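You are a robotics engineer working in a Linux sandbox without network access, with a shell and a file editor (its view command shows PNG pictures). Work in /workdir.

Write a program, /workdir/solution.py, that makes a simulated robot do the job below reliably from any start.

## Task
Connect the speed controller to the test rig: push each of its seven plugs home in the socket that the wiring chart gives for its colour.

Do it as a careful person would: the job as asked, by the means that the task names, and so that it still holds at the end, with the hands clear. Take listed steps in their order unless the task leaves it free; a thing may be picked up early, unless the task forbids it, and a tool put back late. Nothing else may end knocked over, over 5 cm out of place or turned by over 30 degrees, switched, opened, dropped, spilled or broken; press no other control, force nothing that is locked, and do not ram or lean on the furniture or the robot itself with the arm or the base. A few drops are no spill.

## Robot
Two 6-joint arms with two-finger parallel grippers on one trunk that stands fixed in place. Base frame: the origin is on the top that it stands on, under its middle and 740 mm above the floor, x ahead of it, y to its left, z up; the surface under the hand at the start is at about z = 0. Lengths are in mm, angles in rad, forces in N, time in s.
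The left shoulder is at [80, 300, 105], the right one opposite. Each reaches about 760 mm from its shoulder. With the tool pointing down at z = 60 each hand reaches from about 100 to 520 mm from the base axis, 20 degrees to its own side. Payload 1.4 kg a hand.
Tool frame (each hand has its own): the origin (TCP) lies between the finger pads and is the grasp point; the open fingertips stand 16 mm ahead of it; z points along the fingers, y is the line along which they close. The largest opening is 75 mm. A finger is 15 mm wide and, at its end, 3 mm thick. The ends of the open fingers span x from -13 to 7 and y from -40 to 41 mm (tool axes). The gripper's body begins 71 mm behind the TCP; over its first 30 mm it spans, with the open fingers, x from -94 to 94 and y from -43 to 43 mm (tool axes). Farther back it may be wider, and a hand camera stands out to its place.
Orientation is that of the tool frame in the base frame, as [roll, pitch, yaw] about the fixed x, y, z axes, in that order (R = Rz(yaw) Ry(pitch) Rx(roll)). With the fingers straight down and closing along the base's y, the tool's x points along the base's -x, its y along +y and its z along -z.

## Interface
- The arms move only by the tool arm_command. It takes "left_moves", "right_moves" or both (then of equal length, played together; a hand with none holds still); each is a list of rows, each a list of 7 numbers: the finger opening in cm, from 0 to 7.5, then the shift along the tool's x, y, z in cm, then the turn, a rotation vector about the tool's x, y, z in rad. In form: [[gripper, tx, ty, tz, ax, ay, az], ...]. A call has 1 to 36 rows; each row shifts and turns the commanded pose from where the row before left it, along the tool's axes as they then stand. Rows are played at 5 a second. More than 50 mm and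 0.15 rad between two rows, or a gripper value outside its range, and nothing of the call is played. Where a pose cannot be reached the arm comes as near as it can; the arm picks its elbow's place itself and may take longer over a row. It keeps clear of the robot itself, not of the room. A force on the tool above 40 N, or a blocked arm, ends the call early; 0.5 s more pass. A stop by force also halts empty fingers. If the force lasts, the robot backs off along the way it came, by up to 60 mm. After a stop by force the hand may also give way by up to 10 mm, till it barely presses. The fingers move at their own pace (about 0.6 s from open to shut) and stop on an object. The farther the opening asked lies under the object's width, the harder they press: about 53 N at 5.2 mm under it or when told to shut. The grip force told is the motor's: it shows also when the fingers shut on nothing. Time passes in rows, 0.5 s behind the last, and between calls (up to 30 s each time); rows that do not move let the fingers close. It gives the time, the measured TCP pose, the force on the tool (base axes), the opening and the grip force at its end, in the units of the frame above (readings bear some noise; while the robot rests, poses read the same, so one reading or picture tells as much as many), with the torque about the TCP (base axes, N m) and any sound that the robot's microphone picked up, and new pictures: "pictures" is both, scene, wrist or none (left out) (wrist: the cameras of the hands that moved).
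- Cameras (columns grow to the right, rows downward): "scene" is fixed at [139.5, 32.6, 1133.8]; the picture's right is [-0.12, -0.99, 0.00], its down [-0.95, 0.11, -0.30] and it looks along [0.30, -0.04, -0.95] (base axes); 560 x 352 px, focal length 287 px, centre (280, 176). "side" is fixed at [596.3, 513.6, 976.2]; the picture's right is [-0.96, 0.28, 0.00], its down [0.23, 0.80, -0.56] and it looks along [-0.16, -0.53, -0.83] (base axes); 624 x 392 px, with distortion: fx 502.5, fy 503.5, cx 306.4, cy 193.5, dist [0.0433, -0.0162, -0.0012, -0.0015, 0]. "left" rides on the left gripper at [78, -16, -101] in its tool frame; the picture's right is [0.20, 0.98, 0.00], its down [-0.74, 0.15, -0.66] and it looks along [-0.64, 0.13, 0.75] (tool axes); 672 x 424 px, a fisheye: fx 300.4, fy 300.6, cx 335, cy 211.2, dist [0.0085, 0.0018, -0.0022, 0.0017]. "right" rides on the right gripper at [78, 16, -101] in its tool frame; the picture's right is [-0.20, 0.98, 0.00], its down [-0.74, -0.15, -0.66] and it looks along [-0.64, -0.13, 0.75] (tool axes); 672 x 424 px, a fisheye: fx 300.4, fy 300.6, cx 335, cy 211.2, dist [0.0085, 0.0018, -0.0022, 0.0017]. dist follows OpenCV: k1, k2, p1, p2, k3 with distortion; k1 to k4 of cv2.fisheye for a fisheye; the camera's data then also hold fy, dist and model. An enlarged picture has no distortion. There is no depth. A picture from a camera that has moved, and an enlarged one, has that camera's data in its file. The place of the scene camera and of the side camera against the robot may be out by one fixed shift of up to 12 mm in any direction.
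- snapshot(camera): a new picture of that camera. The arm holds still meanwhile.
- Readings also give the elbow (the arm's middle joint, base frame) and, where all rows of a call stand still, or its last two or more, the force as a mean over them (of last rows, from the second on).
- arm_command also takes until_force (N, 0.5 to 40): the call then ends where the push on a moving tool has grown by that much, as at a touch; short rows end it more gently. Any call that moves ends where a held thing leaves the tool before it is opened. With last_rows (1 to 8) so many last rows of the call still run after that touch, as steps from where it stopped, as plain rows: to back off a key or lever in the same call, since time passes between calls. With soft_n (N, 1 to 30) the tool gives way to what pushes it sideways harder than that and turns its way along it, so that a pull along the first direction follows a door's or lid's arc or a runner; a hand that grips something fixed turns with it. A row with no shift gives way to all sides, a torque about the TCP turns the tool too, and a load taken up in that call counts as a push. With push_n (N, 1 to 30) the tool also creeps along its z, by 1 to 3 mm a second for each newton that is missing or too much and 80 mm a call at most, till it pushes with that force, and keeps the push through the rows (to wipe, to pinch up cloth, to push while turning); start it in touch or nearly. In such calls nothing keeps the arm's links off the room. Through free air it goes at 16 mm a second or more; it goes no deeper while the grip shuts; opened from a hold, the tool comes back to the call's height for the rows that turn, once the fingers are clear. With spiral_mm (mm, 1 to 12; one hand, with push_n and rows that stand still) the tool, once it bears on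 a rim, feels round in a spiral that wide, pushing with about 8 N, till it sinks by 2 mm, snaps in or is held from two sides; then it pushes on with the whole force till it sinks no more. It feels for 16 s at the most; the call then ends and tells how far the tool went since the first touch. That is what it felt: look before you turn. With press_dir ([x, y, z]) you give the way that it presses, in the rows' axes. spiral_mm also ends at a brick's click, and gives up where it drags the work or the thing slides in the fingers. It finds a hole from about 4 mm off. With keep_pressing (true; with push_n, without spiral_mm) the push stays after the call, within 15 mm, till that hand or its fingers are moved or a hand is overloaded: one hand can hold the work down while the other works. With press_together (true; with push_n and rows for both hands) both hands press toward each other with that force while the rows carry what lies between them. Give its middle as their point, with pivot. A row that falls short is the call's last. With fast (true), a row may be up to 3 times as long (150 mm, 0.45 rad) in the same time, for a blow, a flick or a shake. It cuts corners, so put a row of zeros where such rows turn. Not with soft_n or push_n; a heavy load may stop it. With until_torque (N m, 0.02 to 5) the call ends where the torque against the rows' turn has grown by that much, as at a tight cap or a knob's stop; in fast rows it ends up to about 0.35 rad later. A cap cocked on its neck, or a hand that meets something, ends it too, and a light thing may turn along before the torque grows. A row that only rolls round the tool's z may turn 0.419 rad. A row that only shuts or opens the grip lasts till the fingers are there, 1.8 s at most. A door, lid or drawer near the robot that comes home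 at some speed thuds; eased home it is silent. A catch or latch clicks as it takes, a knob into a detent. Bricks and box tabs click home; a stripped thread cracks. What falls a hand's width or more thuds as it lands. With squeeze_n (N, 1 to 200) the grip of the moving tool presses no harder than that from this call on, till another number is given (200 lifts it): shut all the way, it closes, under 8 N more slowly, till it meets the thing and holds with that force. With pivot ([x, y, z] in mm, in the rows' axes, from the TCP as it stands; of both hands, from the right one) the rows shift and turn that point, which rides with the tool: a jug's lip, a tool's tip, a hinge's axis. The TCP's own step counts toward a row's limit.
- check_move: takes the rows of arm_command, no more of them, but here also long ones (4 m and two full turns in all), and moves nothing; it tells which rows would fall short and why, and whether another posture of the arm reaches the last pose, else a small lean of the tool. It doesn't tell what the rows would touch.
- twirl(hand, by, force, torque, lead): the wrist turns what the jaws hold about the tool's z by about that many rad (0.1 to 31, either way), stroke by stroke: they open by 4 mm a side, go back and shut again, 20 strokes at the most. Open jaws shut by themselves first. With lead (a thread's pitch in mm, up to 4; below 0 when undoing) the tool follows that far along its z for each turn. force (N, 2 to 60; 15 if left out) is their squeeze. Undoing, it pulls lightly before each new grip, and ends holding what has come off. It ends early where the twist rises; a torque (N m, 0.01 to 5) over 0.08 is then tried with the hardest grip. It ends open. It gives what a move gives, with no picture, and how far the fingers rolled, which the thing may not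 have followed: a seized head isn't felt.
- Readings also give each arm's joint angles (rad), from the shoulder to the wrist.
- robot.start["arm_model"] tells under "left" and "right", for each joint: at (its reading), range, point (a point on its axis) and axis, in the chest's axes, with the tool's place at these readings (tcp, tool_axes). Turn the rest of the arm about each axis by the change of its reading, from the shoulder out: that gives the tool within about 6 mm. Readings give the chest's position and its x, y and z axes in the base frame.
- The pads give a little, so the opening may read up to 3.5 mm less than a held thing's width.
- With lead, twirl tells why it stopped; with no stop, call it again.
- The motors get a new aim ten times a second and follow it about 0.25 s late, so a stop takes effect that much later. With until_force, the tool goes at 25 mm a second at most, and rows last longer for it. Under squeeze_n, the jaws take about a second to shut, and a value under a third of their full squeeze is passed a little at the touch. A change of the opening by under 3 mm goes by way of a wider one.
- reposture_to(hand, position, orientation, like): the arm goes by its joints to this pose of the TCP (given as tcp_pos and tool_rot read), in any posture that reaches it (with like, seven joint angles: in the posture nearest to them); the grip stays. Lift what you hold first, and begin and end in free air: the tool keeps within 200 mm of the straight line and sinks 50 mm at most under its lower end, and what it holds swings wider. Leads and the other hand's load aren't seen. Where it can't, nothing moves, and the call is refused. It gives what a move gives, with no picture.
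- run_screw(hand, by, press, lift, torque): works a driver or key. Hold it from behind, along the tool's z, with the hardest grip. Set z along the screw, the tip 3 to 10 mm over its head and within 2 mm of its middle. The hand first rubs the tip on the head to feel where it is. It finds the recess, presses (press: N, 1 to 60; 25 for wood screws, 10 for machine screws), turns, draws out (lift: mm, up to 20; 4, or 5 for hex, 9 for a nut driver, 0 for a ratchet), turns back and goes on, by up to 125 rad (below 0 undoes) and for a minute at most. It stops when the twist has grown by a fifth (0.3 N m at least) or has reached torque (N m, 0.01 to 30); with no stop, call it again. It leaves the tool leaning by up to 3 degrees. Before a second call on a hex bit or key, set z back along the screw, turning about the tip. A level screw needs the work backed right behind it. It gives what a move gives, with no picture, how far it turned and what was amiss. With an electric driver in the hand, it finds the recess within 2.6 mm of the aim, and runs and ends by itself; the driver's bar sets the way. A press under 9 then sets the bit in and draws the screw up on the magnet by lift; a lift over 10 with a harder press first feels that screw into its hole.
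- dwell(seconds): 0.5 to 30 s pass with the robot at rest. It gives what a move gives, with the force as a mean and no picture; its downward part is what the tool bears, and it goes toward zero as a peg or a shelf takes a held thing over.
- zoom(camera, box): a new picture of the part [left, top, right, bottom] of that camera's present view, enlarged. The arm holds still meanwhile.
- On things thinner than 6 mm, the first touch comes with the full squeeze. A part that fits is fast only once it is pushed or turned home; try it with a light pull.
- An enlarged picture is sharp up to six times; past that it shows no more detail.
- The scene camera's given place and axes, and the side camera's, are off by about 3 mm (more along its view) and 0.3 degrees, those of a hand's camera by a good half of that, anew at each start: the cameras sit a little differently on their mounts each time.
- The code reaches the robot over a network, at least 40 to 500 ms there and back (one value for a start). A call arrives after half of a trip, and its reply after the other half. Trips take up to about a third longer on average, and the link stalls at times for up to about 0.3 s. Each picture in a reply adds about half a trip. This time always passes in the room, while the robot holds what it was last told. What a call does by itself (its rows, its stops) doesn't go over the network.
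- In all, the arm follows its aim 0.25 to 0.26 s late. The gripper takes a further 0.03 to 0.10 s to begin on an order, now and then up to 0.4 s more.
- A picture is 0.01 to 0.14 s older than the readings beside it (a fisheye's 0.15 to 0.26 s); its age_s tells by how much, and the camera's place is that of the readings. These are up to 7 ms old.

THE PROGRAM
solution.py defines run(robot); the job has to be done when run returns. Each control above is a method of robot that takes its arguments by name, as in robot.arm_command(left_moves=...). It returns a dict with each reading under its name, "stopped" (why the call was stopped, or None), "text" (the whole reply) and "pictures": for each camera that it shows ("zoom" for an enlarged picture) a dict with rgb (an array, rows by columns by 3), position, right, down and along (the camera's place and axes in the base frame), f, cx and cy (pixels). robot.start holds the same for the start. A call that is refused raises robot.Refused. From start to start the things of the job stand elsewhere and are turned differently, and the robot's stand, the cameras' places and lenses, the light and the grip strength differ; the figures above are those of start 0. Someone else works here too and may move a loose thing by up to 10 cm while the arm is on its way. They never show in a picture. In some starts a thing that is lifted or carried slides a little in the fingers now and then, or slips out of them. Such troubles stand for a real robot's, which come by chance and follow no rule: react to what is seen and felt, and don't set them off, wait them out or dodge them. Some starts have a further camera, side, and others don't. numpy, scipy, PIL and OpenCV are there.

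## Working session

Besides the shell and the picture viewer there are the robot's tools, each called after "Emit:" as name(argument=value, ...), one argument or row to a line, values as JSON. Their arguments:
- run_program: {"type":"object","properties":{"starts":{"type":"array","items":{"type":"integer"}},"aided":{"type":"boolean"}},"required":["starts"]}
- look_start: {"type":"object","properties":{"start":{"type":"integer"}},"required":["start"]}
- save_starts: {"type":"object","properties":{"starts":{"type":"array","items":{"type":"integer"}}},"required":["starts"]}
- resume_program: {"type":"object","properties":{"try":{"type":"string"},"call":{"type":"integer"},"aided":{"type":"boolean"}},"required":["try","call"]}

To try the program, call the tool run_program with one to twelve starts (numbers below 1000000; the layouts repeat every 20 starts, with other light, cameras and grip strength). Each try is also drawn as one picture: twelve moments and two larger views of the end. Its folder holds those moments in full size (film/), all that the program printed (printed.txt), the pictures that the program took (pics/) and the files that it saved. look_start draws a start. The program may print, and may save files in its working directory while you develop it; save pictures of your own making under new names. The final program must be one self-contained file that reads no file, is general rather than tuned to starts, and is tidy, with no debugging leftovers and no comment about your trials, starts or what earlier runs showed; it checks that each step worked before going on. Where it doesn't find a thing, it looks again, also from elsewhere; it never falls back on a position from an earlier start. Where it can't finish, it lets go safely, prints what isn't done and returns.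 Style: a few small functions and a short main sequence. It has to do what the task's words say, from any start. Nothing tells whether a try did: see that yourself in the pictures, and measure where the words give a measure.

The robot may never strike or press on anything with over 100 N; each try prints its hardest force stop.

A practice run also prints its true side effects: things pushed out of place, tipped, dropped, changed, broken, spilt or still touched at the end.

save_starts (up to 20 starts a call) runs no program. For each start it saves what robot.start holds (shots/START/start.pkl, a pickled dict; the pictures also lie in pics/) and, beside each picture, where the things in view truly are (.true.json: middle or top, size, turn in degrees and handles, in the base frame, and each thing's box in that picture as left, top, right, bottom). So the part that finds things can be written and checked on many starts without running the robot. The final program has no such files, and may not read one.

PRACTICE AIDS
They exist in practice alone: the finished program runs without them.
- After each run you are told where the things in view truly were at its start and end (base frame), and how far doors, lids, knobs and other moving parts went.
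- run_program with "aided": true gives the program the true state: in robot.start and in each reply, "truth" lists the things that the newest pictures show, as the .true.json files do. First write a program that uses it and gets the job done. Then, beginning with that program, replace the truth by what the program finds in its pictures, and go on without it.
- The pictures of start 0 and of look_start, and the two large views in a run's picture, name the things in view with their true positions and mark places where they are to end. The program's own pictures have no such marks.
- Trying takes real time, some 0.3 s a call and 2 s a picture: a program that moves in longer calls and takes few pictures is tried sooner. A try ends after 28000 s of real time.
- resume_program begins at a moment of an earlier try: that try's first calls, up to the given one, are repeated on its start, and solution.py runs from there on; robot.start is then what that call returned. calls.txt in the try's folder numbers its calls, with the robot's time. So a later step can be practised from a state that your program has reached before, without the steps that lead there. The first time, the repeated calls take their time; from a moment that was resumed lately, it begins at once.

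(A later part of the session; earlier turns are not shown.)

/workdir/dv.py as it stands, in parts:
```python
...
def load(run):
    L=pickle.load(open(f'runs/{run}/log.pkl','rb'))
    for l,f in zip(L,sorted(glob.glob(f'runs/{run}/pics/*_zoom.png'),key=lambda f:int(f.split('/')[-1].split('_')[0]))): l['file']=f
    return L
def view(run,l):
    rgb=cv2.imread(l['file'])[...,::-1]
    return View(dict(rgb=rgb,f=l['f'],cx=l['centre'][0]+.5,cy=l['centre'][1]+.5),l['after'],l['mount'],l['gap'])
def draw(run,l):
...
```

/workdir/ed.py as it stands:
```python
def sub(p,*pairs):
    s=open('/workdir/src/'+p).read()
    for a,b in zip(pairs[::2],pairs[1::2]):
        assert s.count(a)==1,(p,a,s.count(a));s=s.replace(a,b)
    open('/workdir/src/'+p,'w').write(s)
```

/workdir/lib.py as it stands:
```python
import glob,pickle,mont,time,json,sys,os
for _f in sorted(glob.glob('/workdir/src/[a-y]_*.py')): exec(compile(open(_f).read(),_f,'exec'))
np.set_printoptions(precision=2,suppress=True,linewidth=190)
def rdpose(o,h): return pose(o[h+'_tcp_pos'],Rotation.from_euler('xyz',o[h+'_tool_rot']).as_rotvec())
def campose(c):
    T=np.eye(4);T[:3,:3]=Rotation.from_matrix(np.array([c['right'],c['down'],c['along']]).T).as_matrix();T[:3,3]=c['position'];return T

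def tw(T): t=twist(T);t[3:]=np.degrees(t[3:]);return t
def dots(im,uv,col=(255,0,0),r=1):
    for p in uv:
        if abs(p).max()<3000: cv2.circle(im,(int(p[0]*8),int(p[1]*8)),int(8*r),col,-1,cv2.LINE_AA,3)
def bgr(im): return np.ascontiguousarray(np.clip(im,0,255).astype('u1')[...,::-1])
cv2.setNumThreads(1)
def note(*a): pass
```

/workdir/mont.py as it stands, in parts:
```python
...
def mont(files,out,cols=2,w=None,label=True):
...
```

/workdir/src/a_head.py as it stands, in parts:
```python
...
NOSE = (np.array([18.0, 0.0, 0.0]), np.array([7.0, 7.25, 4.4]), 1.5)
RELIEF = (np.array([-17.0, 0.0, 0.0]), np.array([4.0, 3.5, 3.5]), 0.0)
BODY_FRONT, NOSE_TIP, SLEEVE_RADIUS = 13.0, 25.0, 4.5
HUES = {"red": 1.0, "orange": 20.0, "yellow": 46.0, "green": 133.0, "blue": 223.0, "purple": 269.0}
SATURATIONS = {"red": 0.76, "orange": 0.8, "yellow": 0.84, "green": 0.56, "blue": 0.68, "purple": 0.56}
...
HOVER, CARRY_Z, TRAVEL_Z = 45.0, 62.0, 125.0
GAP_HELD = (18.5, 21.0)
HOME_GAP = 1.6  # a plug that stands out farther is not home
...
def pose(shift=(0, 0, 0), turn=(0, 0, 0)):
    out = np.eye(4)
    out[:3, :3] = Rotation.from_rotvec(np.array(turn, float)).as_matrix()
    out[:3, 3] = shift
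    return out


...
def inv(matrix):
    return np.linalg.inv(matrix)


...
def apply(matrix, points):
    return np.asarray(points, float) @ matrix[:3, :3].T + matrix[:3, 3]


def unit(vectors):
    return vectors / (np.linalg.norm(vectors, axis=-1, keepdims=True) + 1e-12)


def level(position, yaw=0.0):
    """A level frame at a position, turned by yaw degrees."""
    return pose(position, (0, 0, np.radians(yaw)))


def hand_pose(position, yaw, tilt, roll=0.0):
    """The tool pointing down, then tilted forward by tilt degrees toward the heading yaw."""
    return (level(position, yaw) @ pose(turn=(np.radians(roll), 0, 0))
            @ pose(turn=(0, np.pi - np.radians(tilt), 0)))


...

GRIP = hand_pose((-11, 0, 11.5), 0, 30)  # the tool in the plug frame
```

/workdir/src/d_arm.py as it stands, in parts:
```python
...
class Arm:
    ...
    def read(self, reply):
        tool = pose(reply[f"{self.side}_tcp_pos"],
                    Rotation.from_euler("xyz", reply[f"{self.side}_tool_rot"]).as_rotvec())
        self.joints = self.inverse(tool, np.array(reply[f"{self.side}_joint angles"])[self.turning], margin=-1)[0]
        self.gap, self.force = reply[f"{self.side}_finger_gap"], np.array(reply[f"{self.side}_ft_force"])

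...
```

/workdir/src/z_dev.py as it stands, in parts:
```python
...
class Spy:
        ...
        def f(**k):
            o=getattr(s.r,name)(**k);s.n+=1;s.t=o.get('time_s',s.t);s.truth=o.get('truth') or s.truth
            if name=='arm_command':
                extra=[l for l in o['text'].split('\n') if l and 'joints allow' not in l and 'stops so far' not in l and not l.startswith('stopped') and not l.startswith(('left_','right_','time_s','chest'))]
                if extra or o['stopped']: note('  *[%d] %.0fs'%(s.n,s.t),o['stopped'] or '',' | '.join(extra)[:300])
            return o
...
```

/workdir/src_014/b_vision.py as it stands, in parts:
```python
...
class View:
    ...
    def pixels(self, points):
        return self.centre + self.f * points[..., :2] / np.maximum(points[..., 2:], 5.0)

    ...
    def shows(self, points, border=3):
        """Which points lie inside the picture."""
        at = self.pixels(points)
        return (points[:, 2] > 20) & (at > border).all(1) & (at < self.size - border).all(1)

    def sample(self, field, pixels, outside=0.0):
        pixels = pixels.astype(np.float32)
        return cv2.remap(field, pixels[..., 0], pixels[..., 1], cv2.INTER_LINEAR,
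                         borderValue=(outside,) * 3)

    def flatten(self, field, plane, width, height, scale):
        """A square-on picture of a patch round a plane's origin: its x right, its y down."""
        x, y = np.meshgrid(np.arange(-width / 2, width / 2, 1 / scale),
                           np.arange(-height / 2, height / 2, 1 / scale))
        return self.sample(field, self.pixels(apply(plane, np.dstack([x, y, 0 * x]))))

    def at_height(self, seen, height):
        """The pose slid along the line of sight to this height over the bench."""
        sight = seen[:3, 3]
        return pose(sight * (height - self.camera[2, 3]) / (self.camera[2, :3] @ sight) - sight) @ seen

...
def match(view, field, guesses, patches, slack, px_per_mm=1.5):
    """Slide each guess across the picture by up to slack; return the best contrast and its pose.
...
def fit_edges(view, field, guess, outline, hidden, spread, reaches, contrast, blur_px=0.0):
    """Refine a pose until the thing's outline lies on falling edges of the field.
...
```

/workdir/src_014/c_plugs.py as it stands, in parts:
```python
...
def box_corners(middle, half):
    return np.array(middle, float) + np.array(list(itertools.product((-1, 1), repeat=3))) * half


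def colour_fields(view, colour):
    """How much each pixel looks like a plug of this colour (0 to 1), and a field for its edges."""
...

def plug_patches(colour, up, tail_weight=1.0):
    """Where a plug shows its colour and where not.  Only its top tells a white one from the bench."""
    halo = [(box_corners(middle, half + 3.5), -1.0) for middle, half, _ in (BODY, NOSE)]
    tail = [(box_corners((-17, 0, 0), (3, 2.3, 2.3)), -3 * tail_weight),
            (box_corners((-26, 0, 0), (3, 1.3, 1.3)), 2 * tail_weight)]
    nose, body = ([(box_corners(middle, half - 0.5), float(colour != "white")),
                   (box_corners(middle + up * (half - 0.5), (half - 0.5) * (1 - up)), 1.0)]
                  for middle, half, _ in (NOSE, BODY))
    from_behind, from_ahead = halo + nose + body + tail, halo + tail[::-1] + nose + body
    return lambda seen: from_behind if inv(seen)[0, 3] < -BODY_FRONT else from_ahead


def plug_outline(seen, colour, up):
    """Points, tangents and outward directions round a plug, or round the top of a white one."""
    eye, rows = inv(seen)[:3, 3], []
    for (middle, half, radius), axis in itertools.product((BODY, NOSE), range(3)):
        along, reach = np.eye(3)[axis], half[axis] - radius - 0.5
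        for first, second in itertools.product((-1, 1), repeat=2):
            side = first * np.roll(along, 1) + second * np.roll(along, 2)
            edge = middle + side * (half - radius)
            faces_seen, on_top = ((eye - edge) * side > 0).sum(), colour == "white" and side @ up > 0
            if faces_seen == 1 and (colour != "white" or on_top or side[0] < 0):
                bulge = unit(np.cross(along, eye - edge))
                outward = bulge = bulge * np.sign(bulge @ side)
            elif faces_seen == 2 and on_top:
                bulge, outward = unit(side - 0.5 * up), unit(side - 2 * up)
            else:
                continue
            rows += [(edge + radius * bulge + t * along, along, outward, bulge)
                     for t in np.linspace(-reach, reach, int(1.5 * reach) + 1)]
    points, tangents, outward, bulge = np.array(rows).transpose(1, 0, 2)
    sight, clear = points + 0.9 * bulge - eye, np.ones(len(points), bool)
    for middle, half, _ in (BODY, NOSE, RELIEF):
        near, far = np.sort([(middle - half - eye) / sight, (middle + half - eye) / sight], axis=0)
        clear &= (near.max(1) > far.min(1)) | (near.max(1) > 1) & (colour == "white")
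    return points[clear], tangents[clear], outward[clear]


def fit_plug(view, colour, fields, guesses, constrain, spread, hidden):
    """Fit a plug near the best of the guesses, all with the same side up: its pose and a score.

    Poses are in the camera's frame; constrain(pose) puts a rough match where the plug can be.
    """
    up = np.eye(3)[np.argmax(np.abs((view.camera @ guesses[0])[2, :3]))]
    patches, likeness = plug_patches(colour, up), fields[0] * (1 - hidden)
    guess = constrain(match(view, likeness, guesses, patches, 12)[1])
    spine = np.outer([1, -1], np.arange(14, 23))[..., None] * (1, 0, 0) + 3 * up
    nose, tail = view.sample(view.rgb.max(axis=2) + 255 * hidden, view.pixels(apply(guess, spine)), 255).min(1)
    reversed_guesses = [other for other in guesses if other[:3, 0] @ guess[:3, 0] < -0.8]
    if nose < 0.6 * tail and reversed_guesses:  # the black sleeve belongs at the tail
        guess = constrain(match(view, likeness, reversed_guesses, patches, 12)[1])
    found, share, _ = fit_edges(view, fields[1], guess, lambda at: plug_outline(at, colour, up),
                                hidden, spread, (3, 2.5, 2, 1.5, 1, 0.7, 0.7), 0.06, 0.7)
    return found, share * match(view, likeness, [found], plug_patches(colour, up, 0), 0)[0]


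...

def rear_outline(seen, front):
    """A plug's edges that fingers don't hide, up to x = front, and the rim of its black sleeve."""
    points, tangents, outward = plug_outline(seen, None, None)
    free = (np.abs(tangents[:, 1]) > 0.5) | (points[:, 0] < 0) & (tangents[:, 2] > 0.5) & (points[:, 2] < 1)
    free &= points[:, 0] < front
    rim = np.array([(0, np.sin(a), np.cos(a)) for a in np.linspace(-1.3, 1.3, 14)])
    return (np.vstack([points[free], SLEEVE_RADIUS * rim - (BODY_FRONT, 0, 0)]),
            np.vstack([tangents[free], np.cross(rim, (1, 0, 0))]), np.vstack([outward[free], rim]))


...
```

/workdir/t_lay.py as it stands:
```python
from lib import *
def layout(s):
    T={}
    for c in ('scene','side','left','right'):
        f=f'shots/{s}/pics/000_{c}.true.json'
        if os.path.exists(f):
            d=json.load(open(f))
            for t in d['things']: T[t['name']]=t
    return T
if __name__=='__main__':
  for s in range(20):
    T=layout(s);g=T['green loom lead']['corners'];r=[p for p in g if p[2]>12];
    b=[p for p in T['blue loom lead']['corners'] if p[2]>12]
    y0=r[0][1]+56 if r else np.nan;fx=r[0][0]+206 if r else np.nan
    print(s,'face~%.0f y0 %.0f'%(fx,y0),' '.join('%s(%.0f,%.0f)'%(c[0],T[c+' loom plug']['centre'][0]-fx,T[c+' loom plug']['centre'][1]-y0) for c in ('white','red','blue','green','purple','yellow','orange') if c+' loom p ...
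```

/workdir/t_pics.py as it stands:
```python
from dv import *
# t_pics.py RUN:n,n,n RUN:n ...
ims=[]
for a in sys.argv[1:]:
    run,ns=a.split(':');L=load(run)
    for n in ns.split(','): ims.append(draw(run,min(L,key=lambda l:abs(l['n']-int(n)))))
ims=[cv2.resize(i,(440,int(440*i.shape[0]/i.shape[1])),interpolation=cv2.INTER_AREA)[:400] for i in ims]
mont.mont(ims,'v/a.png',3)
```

View /workdir/v/a.png

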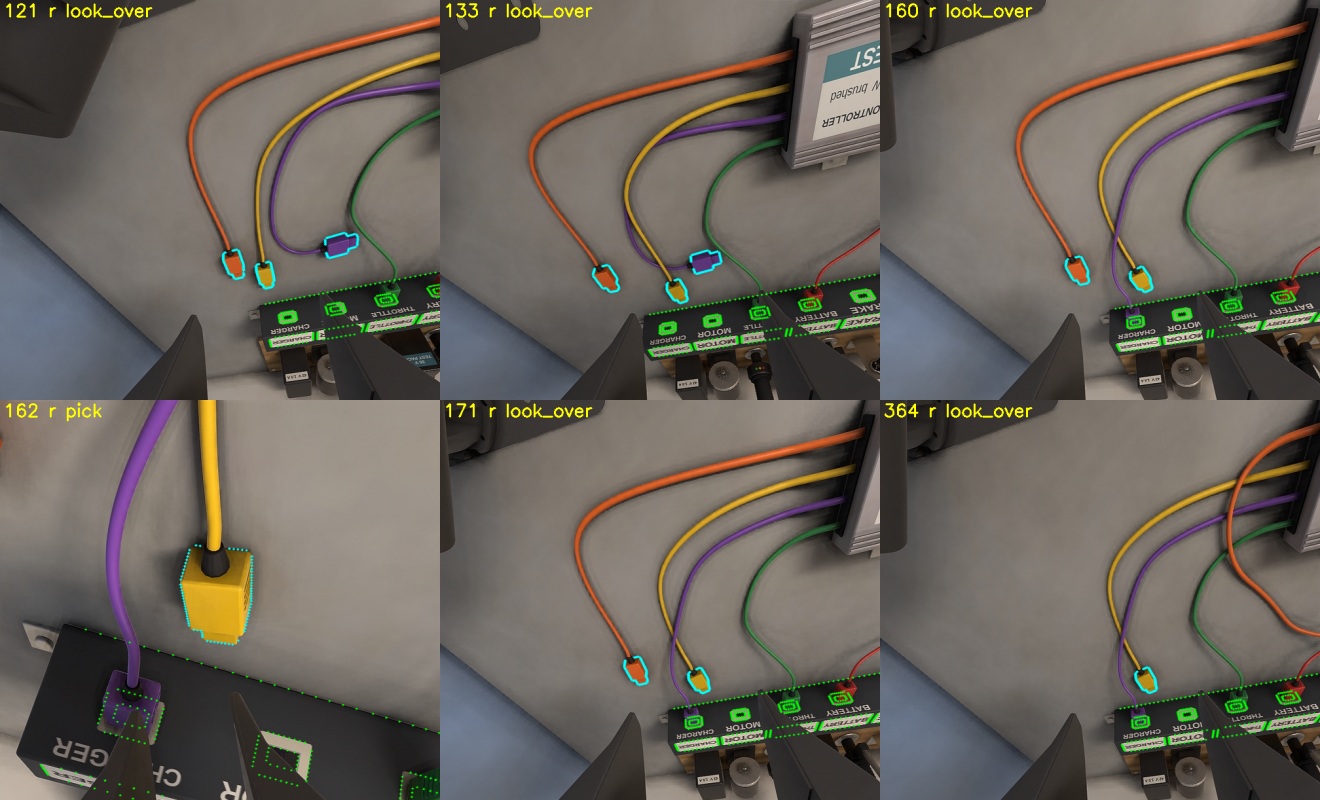

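```bash
cd /workdir && grep -n -B8 -A12 "!! purple" runs/016_start57/notes.txt | grep -v "rig \[" | cut -c1-150; awk '/== red subject red/{f=1} f' runs/016_start66/notes.txt | grep -v "rig \[" | cut -c1-150 | head -24
```

```text
88-    see [101] red 0.83 [-48.   88.8   8.   -0.  -99.4]
89-    see [101] yellow 0.88 [-149.2 -241.3    8.2    0.     3.9]
90-    see [101] purple 0.86 [ -44.3 -103.3    7.9    0.1   95.1]
92-    plug [103] 0.74 [ 1.6  0.7 -0.4 -0.2  0.8 -1.3] opening 36
93-    closed 20.2 [-0.2  0.1 -1.1  0.4  0.1  0. ]
94-    carried [-0.1 -0.5  0.1] gap 20.5
95-    in hand [109] 0.64/0.44 None gap 20.5
96:!! purple it does not sit well in the fingers
97-    carried [-0.6 -0.5  1.2] gap 19.7
99-    see [115] orange 0.86 [-108.4 -304.1    8.1   -0.    -6. ]
100-    see [115] green 0.72 [-157.8  -44.5    7.8   -0.1   83.1]
101-    see [115] red 0.82 [ -48.    88.8    8.    -0.  -100.1]
102-    see [115] yellow 0.87 [-149.3 -241.1    8.2    0.     3.9]
103-    see [115] purple 0.86 [ -41.4 -102.6    7.9    0.    88.7]
104-== purple subject purple right blockers []
106-    see [117] orange 0.87 [-108.4 -304.1    8.1   -0.    -6.4]
107-    see [117] green 0.75 [-157.8  -44.5    7.8   -0.1   83. ]
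108-    see [117] red 0.83 [-47.9  88.7   8.    0.  -99.8]
== red subject red left blockers []
    see [144] white 0.85 [-97.9 293.6   7.9  -0.2   4.6]
    see [144] red 0.81 [-56.8  78.4   8.1  -0.  -86.3]
    spot [-120   90    8] wish [-120.   90.] room [[55.8 64.7 57.  51.7]]
    plug [146] 0.68 [ 0.4 -0.7  0.1 -0.5  0.4 -0.2] opening 36
    closed 20.1 [ 1.3 -1.6  0.1  0.4  0.3 -0.2]
    carried [-0.2  0.2  0.6] gap 20.1
    see [154] red 0.7 [-109.2   86.9    7.9    0.1  -40.5]
== red subject red right blockers []
    see [157] red 0.77 [-109.6   88.     8.    -0.   -43.9]
    plug [159] 0.53 [ 3.5 -2.9  0.  -0.1  0.   8.5] opening 36
    closed 20.1 [-1.   0.8  0.2  0.1 -0.   0.1]
    carried [-0.6 -0.4  0.1] gap 20.1
    in hand [165] 1.03/0.96 [-1.6 -0.3  2.3  7.3] gap 20.1
    in hand [169] 0.96/0.91 [-3.  -0.1  2.9  7.6] gap 20.1
    tip [-13.7  -0.3  -0.6] 0
    press [-11.   0.   0.] (1, 2, 2) tip [-10.   -2.1   1.7] [-2.5 -0.4 -0.5]
    press [-11.    1.5  -1.2] (1, 2, 2) tip [-10.1  -1.5   0.2] [-1.7  0.   0.1]
    press [-8.   2.5 -1.3] (3, 4, 4) tip [-9.5 -1.5  0.7] [-5.  -0.5 -0.1]
    press [-6.   3.6 -1.8] (5, 6, 6, 6) tip [-4.   0.1  0.3] [-5.3 -0.3 -0.5]
  *[175] 362s  heard: snap
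    press [0 0 0] (15.0, 15.0, 0) tip [ 1.   0.5 -0.1] [1.6 0.4 0.2]
    press [ 1.   0.5 -0.1] (-4.0, -4.0) tip [-1.2  3.3 -0.6] [3.9 1.  0.1]
    press [ 1.   0.5 -0.1] (0, 0) tip [1.3 0.3 0.2] [-0.5  0.5  0.1]
```

```bash
cd /workdir && python t_pics.py 016_start57:103,109,119 016_start66:157,159,165 && grep -c "18.0, 18.0" runs/01[2-6]_*/notes.txt | grep -v ":0"; grep -h "closed" runs/01[2-6]_*/notes.txt | awk '{print $2}' | sort -n | uniq -c | tr '\n' ' '; grep -l regrip runs/01[2-6]_*/notes.txt; cat t_det.py; cat dv.py
```

```text
runs/015_start2/notes.txt:1
runs/015_start5/notes.txt:1
runs/016_start54/notes.txt:1
      1 0.0       1 0.2       2 19.6       3 19.7      34 19.8      56 19.9     108 20.0     103 20.1      89 20.2      63 20.3      36 20.4      11 20.5       6 20.6       1 20.7       1 20.8       2 20.9       1 21.0       1 21.1       1 21.3       1 21.8       1 22.0 # detector regression: views taken before a plug was first touched, against the layout's truth
from lib import *
import dv,re
from multiprocessing import Pool
from t_lay import layout
def bench_truth(s):
    T=layout(s%20);r=[p for p in T['green loom lead']['corners'] if p[2]>12][0]
    return {c:level(np.array(T[c+' loom plug']['centre'])-(r[0]+206,r[1]+56,0),T[c+' loom plug']['yaw']+90)@pose((-6,0,0)) for c in COLOURS if c+' loom plug' in T}
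def one(run):
    s=int(run.split('start')[1]);T=bench_truth(s);first={};sub=None;out=[]
    for line in open(f'runs/{run}/notes.txt'):
        if line.startswith('=='): sub=line.split()[3]
        m=re.match(r'\s+plug \[(\d+)\]',line)
        if m: first.setdefault(sub,int(m[1]))
    L=[l for l in dv.load(run) if l['fn'][-1] in('look_over','pick')][:LIMIT]
    for l in L:
        v=dv.view(run,l)
        for c in T:
            if l['n']>first.get(c,1e9) or l['fn'][-1]=='pick' and l['n']!=first.get(c): continue
            P=apply(inv(v.camera)@T[c],box_corners((6,0,0),(25,13,8)))
            vis=v.shows(P).all() and not v.sample(v.hand,v.pixels(P)[None]).any()
            if not vis and v.shows(P).any(): continue
            f=plug_on_bench(v,c,0.0)
            out.append((run,l['n'],l['fn'][-1],c,vis,v.score,None if f is None else tw(inv(T[c])@f)))
    return out
LIMIT=14
if __name__=='__main__':
    runs=sorted(os.path.basename(r) for a in sys.argv[1:] for r in glob.glob('runs/'+a+'*'))
    R=sum(Pool(2).map(one,runs,1),[]);pickle.dump(R,open('v/det.pkl','wb'))
    for c in COLOURS:
        V=[r for r in R if r[3]==c and r[4]];N=[r for r in R if r[3]==c and not r[4]]
        good=[r for r in V if r[6] is not None and abs(r[6][:2]).max()<6 and abs(r[6][3:]).max()<15]
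        bad=[r for r in V if not any(r is g for g in good)]
        print(c,len(V),'good',len(good),'score pct 0/5/25/50',np.percentile([r[5] for r in good],(0,5,25,50)),'absent max',np.sort([0]+[r[5] for r in N])[-3:])
        for r in bad[:5]: print('    bad',r[0],r[1],r[2],r[5],None if r[6] is None else r[6].round())
from lib import *
def load(run):
    L=pickle.load(open(f'runs/{run}/log.pkl','rb'))
    for l,f in zip(L,sorted(glob.glob(f'runs/{run}/pics/*_zoom.png'),key=lambda f:int(f.split('/')[-1].split('_')[0]))): l['file']=f
    return L
def view(run,l):
    rgb=cv2.imread(l['file'])[...,::-1]
    return View(dict(rgb=rgb,f=l['f'],cx=l['centre'][0]+.5,cy=l['centre'][1]+.5),l['after'],l['mount'],l['gap'])
def draw(run,l):
    v=view(run,l);im=cv2.imread(l['file'])[...,::-1].copy();N=l['notes']
    X=apply(inv(l['after']),rig_model(())[1][0]);dots(im,v.pixels(X[X[:,2]>20]),(0,255,0),1)
    for c,p,held in N.get('plugs',()):
        up=np.eye(3)[np.argmax(abs((l['after']@p)[2,:3]))]
        dots(im,v.pixels(apply(p,rear_outline(p,26)[0] if held else plug_outline(p,c,up)[0])),(0,255,255),1.3)
    for f,e,s in N.get('tips',()): cv2.polylines(im,[cv2.convexHull(v.pixels(apply(f,e)).astype('i'))],True,(255,0,0))
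    cv2.putText(im,'%d %s %s'%(l['n'],l['side'][0],l['fn'][-1]),(5,25),0,.9,(255,255,0),2)
    return bgr(im)
if __name__=='__main__':
    run=sys.argv[1];L=load(run);a=sys.argv[4:]
    sel=[l for l in L if not a or any((int(x.split('-')[0])<=l['n']<=int(x.split('-')[-1])) if x[0].isdigit() else x in l['fn'][-1] for x in a)]
    mont.mont([draw(run,l) for l in sel],'v/a.png',int(sys.argv[2]),int(sys.argv[3]))
```

View /workdir/v/a.png

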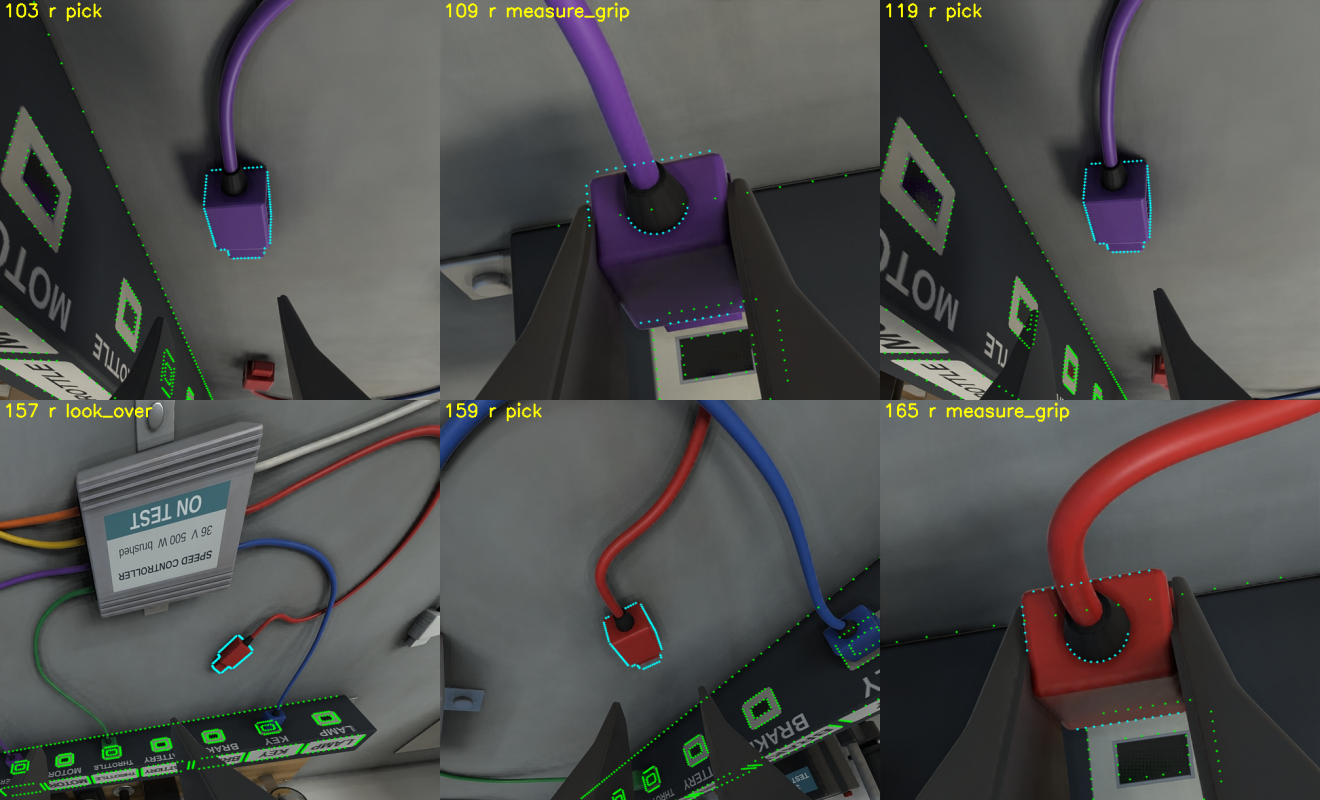

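```bash
cd /workdir && for s in 2 5; do grep -B9 -A7 "18.0, 18.0" runs/015_start$s/notes.txt | grep -v "rig \[" | cut -c1-140; echo; done; grep -A1 "closed 2[12]\.[1-9]\|closed 22" runs/01[2-6]_*/notes.txt | cut -c1-150; grep -c regrip runs/*/notes.txt | grep -v ":0"
```

```text
    tip [-14.2  -0.3   0.6] 3
    press [-11.   0.   0.] (1, 2, 2) tip [-9.1 -1.7  4.6] [-3.6 -0.2 -0.8]
    press [-11.    1.2  -3.2] (1, 2, 2) tip [-9.2 -1.4  4.2] [-2.3 -0.9 -0.9]
    press [-8.   2.2 -6.2] (3, 4, 4) tip [-8.3 -2.2  4. ] [-5.3  0.4 -0.2]
    press [-6.   3.7 -9. ] (5, 6, 6, 6) tip [-7.7 -2.2  2.6] [-8.6 -2.6  0.6]
    press [ -6.    5.3 -10.8] (2, 6, 6, 6) tip [-3.1 -3.  -1.2] [-4.8 -1.5 -0.3]
    press [0 0 0] (15.0, 15.0, 0) tip [-1.8 -0.8 -1.1] [2.9 2.6 0. ]
  *[55] 97s  heard: snap
    press [0 0 0] (18.0, 18.0, 0) tip [ 1.  -0.6 -0.6] [ 5.   3.4 -0.9]
    press [ 1.  -0.6 -0.6] (-4.0, -4.0) tip [-1.8  1.8 -1.8] [ 3.7  0.2 -3. ]
    press [ 1.  -0.6 -0.6] (0, 0) tip [ 1.3 -1.6 -1.5] [-0.1 -1.2 -2.7]
    press [0 0 0] (8, 8, 0, 0) tip [ 0.4 -0.1 -0.9] [ 0.5  0.3 -3. ]
== blue subject red left blockers ['red']
    see [64] red 0.87 [-80.3 119.6   8.1   0.  -89.1]
    see [64] white 1.03 [-72.7 243.1   7.9  -0.2  -8.1]

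    in hand [174] 1.11/0.73 [-1.3 -0.2 -5.8  1.9] gap 19.8
    tip [-13.5   1.1   0.5] 4
    press [-11.   0.   0.] (1, 2, 2) tip [-9.3  1.   0.6] [-2.   1.   0.6]
    press [-11.   -0.7  -0.4] (1, 2, 2) tip [-9.3  0.7  0.3] [-2.2  0.   0.7]
    press [-8.  -1.2 -0.6] (3, 4, 4) tip [-8.5  0.2  0.3] [-6.1  0.4  0.8]
    press [-6.  -1.3 -0.8] (5, 6, 6, 6) tip [-5.3 -1.4  0.1] [-5.3 -1.1 -1.5]
    press [0 0 0] (15.0, 15.0, 0) tip [-1.7 -0.2 -0.8] [-1.3 -1.2 -0.1]
  *[185] 357s  heard: snap
    press [0 0 0] (18.0, 18.0, 0) tip [ 1.8 -0.3 -0.4] [2.3 2.1 1.3]
    press [ 1.8 -0.3 -0.4] (-4.0, -4.0) tip [-0.2  1.8 -1.2] [3.6 1.3 0.3]
    press [ 1.8 -0.3 -0.4] (0, 0) tip [ 1.8 -0.6 -0.7] [-0.2 -0.3 -0.6]
    press [0 0 0] (8, 8, 0, 0) tip [ 1.1  0.8 -0.6] [ 0.7 -0.1 -0.8]
== white subject white left blockers []
    see [194] blue 0.62 [-58.5 140.3   8.   -0.2 -22.3]
    see [194] white 1.05 [-63.8 306.5   8.    0.1  -0.9]

runs/013_start25/notes.txt:    closed 21.8 [-2.2  1.8  1.9  0.2 -1.  -0.6]
runs/013_start25/notes.txt-!! orange the fingers did not close on the plug alone
--
runs/013_start27/notes.txt:    closed 21.1 [-2.3  0.7 -1.9 -0.1 -0.  -0. ]
runs/013_start27/notes.txt-!! orange the fingers did not close on the plug alone
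--
runs/015_start0/notes.txt:    closed 22.0 [0.9 0.1 1.1 0.1 0.1 0.2]
runs/015_start0/notes.txt-!! orange the fingers did not close on the plug alone
--
runs/016_start65/notes.txt:    closed 21.3 [-0.6 -0.5 -0.4  0.3 -0.1  0.2]
runs/016_start65/notes.txt-!! yellow the fingers did not close on the plug alone
```

```bash
cd /workdir && rm -rf src_016 && cp -r src src_016 && python - <<'EOF'
from ed import sub
sub('a_head.py','''RELIEF = (np.array([-17.0, 0.0, 0.0]), np.array([4.0, 3.5, 3.5]), 0.0)
''','''RELIEF = (np.array([-17.0, 0.0, 0.0]), np.array([4.0, 3.5, 3.5]), 0.0)
RESTS = ((0.0, 8.0, 1.0), (0.26, 10.8, 0.85))  # dip, height, likelihood: flat, or its tail propped by the lead
''','GAP_HELD = (18.5, 21.0)','GAP_HELD = (18.5, 22.0)',
'''GRIP = hand_pose(''','''UP = np.array([0.0, 0.0, 1.0])
GRIP = hand_pose(''')
sub('c_plugs.py','def plug_patches(colour, up, tail_weight=1.0):','def plug_patches(colour, tail_weight=1.0):',
'(box_corners(middle + up * (half - 0.5), (half - 0.5) * (1 - up)), 1.0)]','(box_corners(middle + UP * (half - 0.5), (half - 0.5) * (1 - UP)), 1.0)]',
'def plug_outline(seen, colour, up):','def plug_outline(seen, colour):',
'colour == "white" and side @ up > 0','colour == "white" and side[2] > 0',
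'unit(side - 0.5 * up), unit(side - 2 * up)','unit(side - 0.5 * UP), unit(side - 2 * UP)',
'plug_outline(seen, None, None)','plug_outline(seen, None)')
s=open('src/c_plugs.py').read()
a=s.index('def fit_plug(');b=s.index('def rear_outline(')
s=s[:a]+'''def fit_plug(view, colour, fields, guesses, height, spread):
    """Fit a plug at this height near the best of the guesses: its pose in the camera's frame, and a score."""
    patches, likeness = plug_patches(colour), fields[0] * (1 - view.hand)
    guess = view.at_height(match(view, likeness, guesses, patches, 12)[1], height)
    spine = np.outer([1, -1], np.arange(14, 23))[..., None] * (1, 0, 0) + 3 * UP
    nose, tail = view.sample(view.rgb.max(axis=2) + 255 * view.hand, view.pixels(apply(guess, spine)), 255).min(1)
    if nose < 0.6 * tail:  # the black sleeve belongs at the tail
        reversed_guesses = [other for other in guesses if other[:3, 0] @ guess[:3, 0] < -0.7]
        guess = view.at_height(match(view, likeness, reversed_guesses, patches, 12)[1], height)
    found, share, _ = fit_edges(view, fields[1], guess, lambda at: plug_outline(at, colour),
                                view.hand, spread, (3, 2.5, 2, 1.5, 1, 0.7, 0.7), 0.06, 0.7)
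    return found, share * match(view, likeness, [found], plug_patches(colour, 0), 0)[0]


def plug_on_bench(view, colour, least):
    """Where a picture shows this plug lying, in the bench frame, or None if no fit has the least score."""
    fields, seen = colour_fields(view, colour), inv(view.camera)
    above = view.flatten(fields[0] * (1 - view.hand), seen @ pose((-200, 0, 12)), 400, 1120, 0.5)
    blobs = cv2.blur(above, (9, 9)) - cv2.blur(cv2.morphologyEx(above, cv2.MORPH_OPEN, np.ones((18, 18))), (9, 9))
    best = (least, None)
    for _ in range(5):
        _, strength, _, peak = cv2.minMaxLoc(blobs)
        cv2.circle(blobs, peak, 12, 0, -1)
        for dip, height, likelihood in RESTS:
            if strength < 0.25 or best[0] > 0.7:
                break
            spot = (2 * peak[0] - 400, 2 * peak[1] - 560, height)
            guesses = [seen @ level(spot, yaw) @ pose(turn=(0, dip, 0)) for yaw in range(0, 360, 12)]
            spread = (4, 4, 1, 0.02 + dip / 4, 0.02 + dip / 4, 0.17)
            found, score = fit_plug(view, colour, fields, guesses, height, spread)
            if score * likelihood > best[0] and view.shows(apply(found, box_corners((6, 0, 0), (19, 10, 8)))).all():
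                best = (score * likelihood, view.camera @ found)
    view.score = round(best[0], 2)  # dev
    if best[1] is not None: view.plugs.append((colour, seen @ best[1], False))  # dev
    return best[1]


'''+s[b:]
open('src/c_plugs.py','w').write(s)
EOF
sed -i 's/plug_outline(p,c,up)/plug_outline(p,c)/' dv.py
cat > t_dip.py <<'EOF'
from dv import *
ims=[]
for a in sys.argv[1:]:
    run,c,ns=a.split(':');L=load(run)
    for n in ns.split(','):
        l=min(L,key=lambda l:abs(l['n']-int(n)));v=view(run,l);f=plug_on_bench(v,c,0.0)
        print(run,l['n'],l['fn'][-1],v.score,None if f is None else (f[:3,3].round(1),Rotation.from_matrix(f[:3,:3]).as_euler('xyz',degrees=True).round()))
        l['notes']={'plugs':v.plugs};im=draw(run,l)
        if f is not None:
            p=v.pixels(apply(inv(v.camera),f[:3,3])).astype(int);r=int(40*v.f/(inv(v.camera)@f)[2,3])
            ims.append(cv2.resize(cv2.getRectSubPix(im,(2*r,2*r),tuple(map(float,p))),(260,260)))
mont.mont(ims,'v/a.png',5)
EOF
python t_dip.py 016_start54:red:121,123,157,161,175,179,386 016_start66:red:157,159 015_start5:blue:86,88,102 015_start4:blue:80 016_start59:red:176,178
```

```text
016_start54 121 look_over 0.86 (array([-59.2,  82.9,   8. ]), array([  0.,  -0., -94.]))
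016_start54 123 pick 0.75 (array([-59.8,  82.1,   8.2]), array([ -1.,   0., -94.]))
016_start54 157 look_over 0.82 (array([-56.2,  93.1,   8.1]), array([  0.,  -0., -92.]))
016_start54 161 pick 0.51 (array([-59.1,  93.3,  11.2]), array([ -1.,  13., -82.]))
016_start54 175 look_over 0.74 (array([-49.3,  92.4,   8. ]), array([  0.,   0., -94.]))
016_start54 179 pick 0.5 (array([-53.6,  89.5,  11.1]), array([ -1.,  19., -75.]))
016_start54 386 look_over 0.74 (array([-49.5,  91.7,   8. ]), array([  0.,   0., -94.]))
016_start66 157 look_over 0.77 (array([-109.6,   88. ,    8. ]), array([ -0.,   0., -44.]))
016_start66 159 pick 0.71 (array([-111.6,   86.4,   10.9]), array([ -0.,   9., -38.]))
015_start5 86 look_over 0.68 (array([-52.3, 144.2,   8.2]), array([ -0.,   0., -31.]))
015_start5 88 pick 0.39 (array([-53.9, 143.4,  11.3]), array([  1.,  11., -23.]))
015_start5 102 pick 0.57 (array([-59.2, 140.2,  11.6]), array([ -3.,  11., -25.]))
015_start4 82 measure_grip 0.12 (array([ -0.7, 154.8,   7.8]), array([-0., -0., -4.]))
016_start59 176 pick 0.71 (array([-113. ,   88.6,   11.3]), array([  0.,   7., -37.]))
016_start59 176 pick 0.71 (array([-113. ,   88.6,   11.3]), array([  0.,   7., -37.]))
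```

View /workdir/v/a.png

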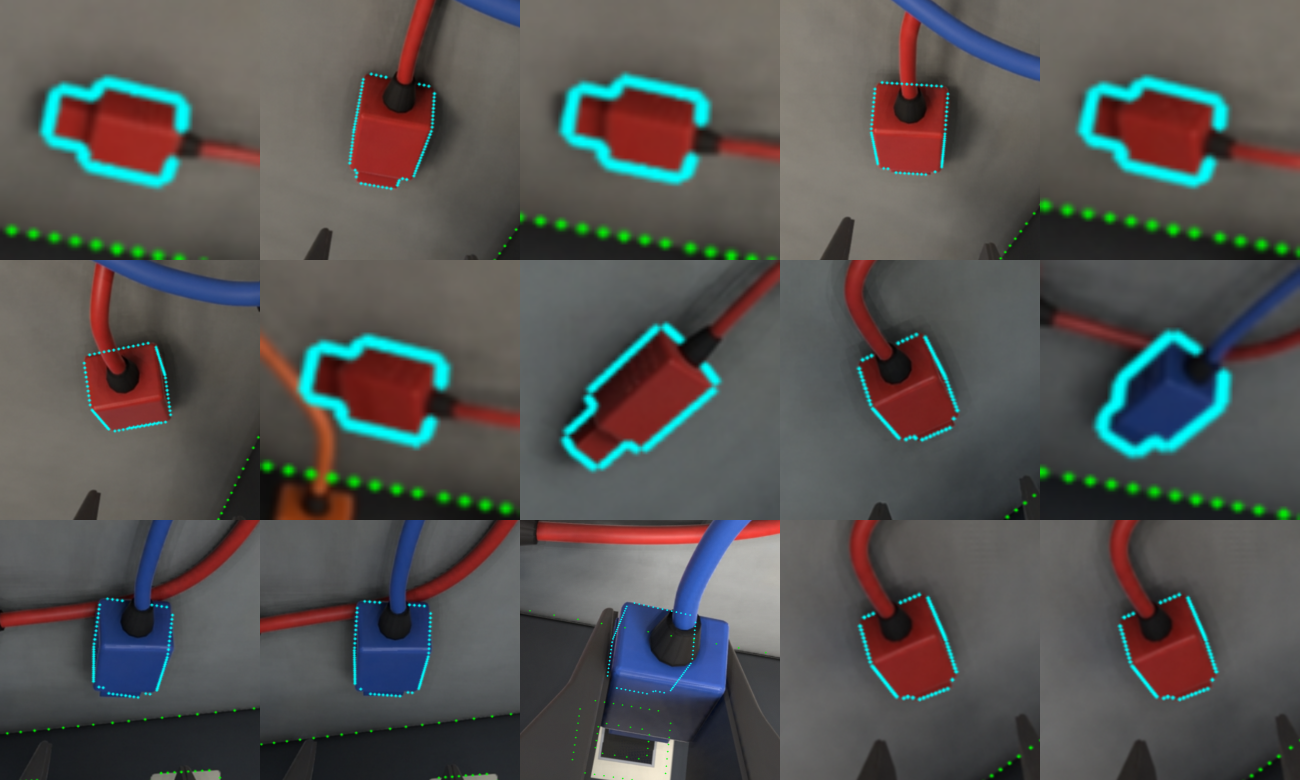

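```bash
cd /workdir && time timeout 560 python t_det.py 016 2>&1 | tail -40
```

```text
red 36 good 36 score pct 0/5/25/50 [0.6  0.63 0.81 0.86] absent max [0. 0. 0.]
orange 55 good 55 score pct 0/5/25/50 [0.66 0.69 0.82 0.84] absent max [0. 0. 0.]
yellow 40 good 40 score pct 0/5/25/50 [0.54 0.55 0.66 0.7 ] absent max [0. 0. 0.]
green 70 good 70 score pct 0/5/25/50 [0.56 0.61 0.69 0.81] absent max [0. 0. 0.]
blue 65 good 65 score pct 0/5/25/50 [0.61 0.76 0.83 0.86] absent max [0. 0. 0.]
purple 71 good 71 score pct 0/5/25/50 [0.7  0.72 0.78 0.85] absent max [0. 0. 0.]
white 52 good 43 score pct 0/5/25/50 [0.77 0.79 0.85 0.91] absent max [0.23 0.23 0.23]
    bad 016_start54 45 look_over 0.24 [ -84. -287.    0.    0.   -0.    7.]
    bad 016_start59 111 look_over 0.27 [-105. -261.    0.    0.   -0.    1.]
    bad 016_start59 113 look_over 0.27 [-105. -261.    0.    0.   -0.    1.]
    bad 016_start65 73 look_over 0.26 [-152. -281.    0.   -0.   -0.    1.]
    bad 016_start65 75 look_over 0.25 [-152. -280.   -0.    0.   -0.    1.]
real	2m45.654s
user	4m27.545s
sys	0m5.354s
```

```bash
cd /workdir && python t_pics.py 016_start54:45 016_start59:111 016_start65:73 && grep -h "see \[45\]" runs/016_start54/notes.txt; grep -h "see \[111\]" runs/016_start59/notes.txt;  grep -h "see \[73\]" runs/016_start65/notes.txt
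```

```text
    see [45] green 0.87 [-114.1  -66.2    7.8    0.    84.1]
    see [45] blue 0.87 [-112.4   38.1    8.1    0.1  -83.9]
    see [45] purple 0.88 [ -68.8 -123.1    7.8    0.1   88.7]
    see [45] red 0.84 [-59.1  83.    8.   -0.1 -93.5]
    see [111] blue 0.88 [-116.9   89.1    8.1   -0.   -86.6]
    see [111] red 0.85 [-48.3  91.2   8.1  -0.  -95.6]
    see [73] red 0.85 [-74.8  86.4   8.1  -0.1 -96.8]
    see [73] blue 0.87 [-141.3   71.2    8.1   -0.1  -94.5]
```

View /workdir/v/a.png

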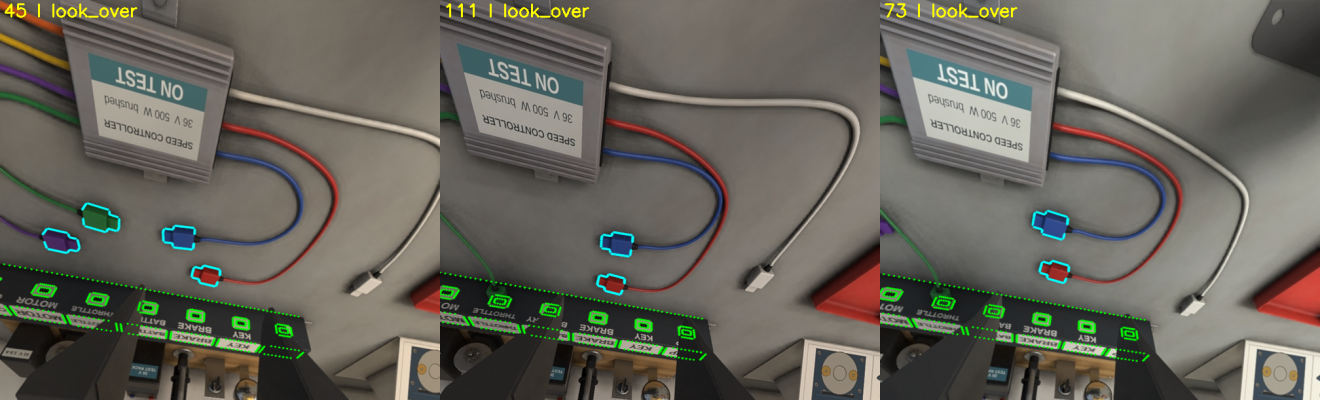

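```bash
cd /workdir && cat > t_ctl.py <<'EOF'
from dv import *
ims=[]
for run,n in (('016_start54',45),('016_start59',111),('016_start65',73),('016_start66',157)):
    L=load(run);l=min(L,key=lambda l:abs(l['n']-n));v=view(run,l);im=np.clip(v.rgb,0,255).astype('u1').copy()
    mid,half=eval(sys.argv[1])
    P=box_corners(mid,half)
    dots(im,v.pixels(apply(inv(v.camera),P[P[:,2]<1])),(255,0,0),3);dots(im,v.pixels(apply(inv(v.camera),P[P[:,2]>1])),(0,255,0),3)
    ims.append(bgr(im))
mont.mont(ims,'v/a.png',2,600)
EOF
python t_ctl.py "(-225,0,17),(45,55,17)"
```

```text
(no output)
```

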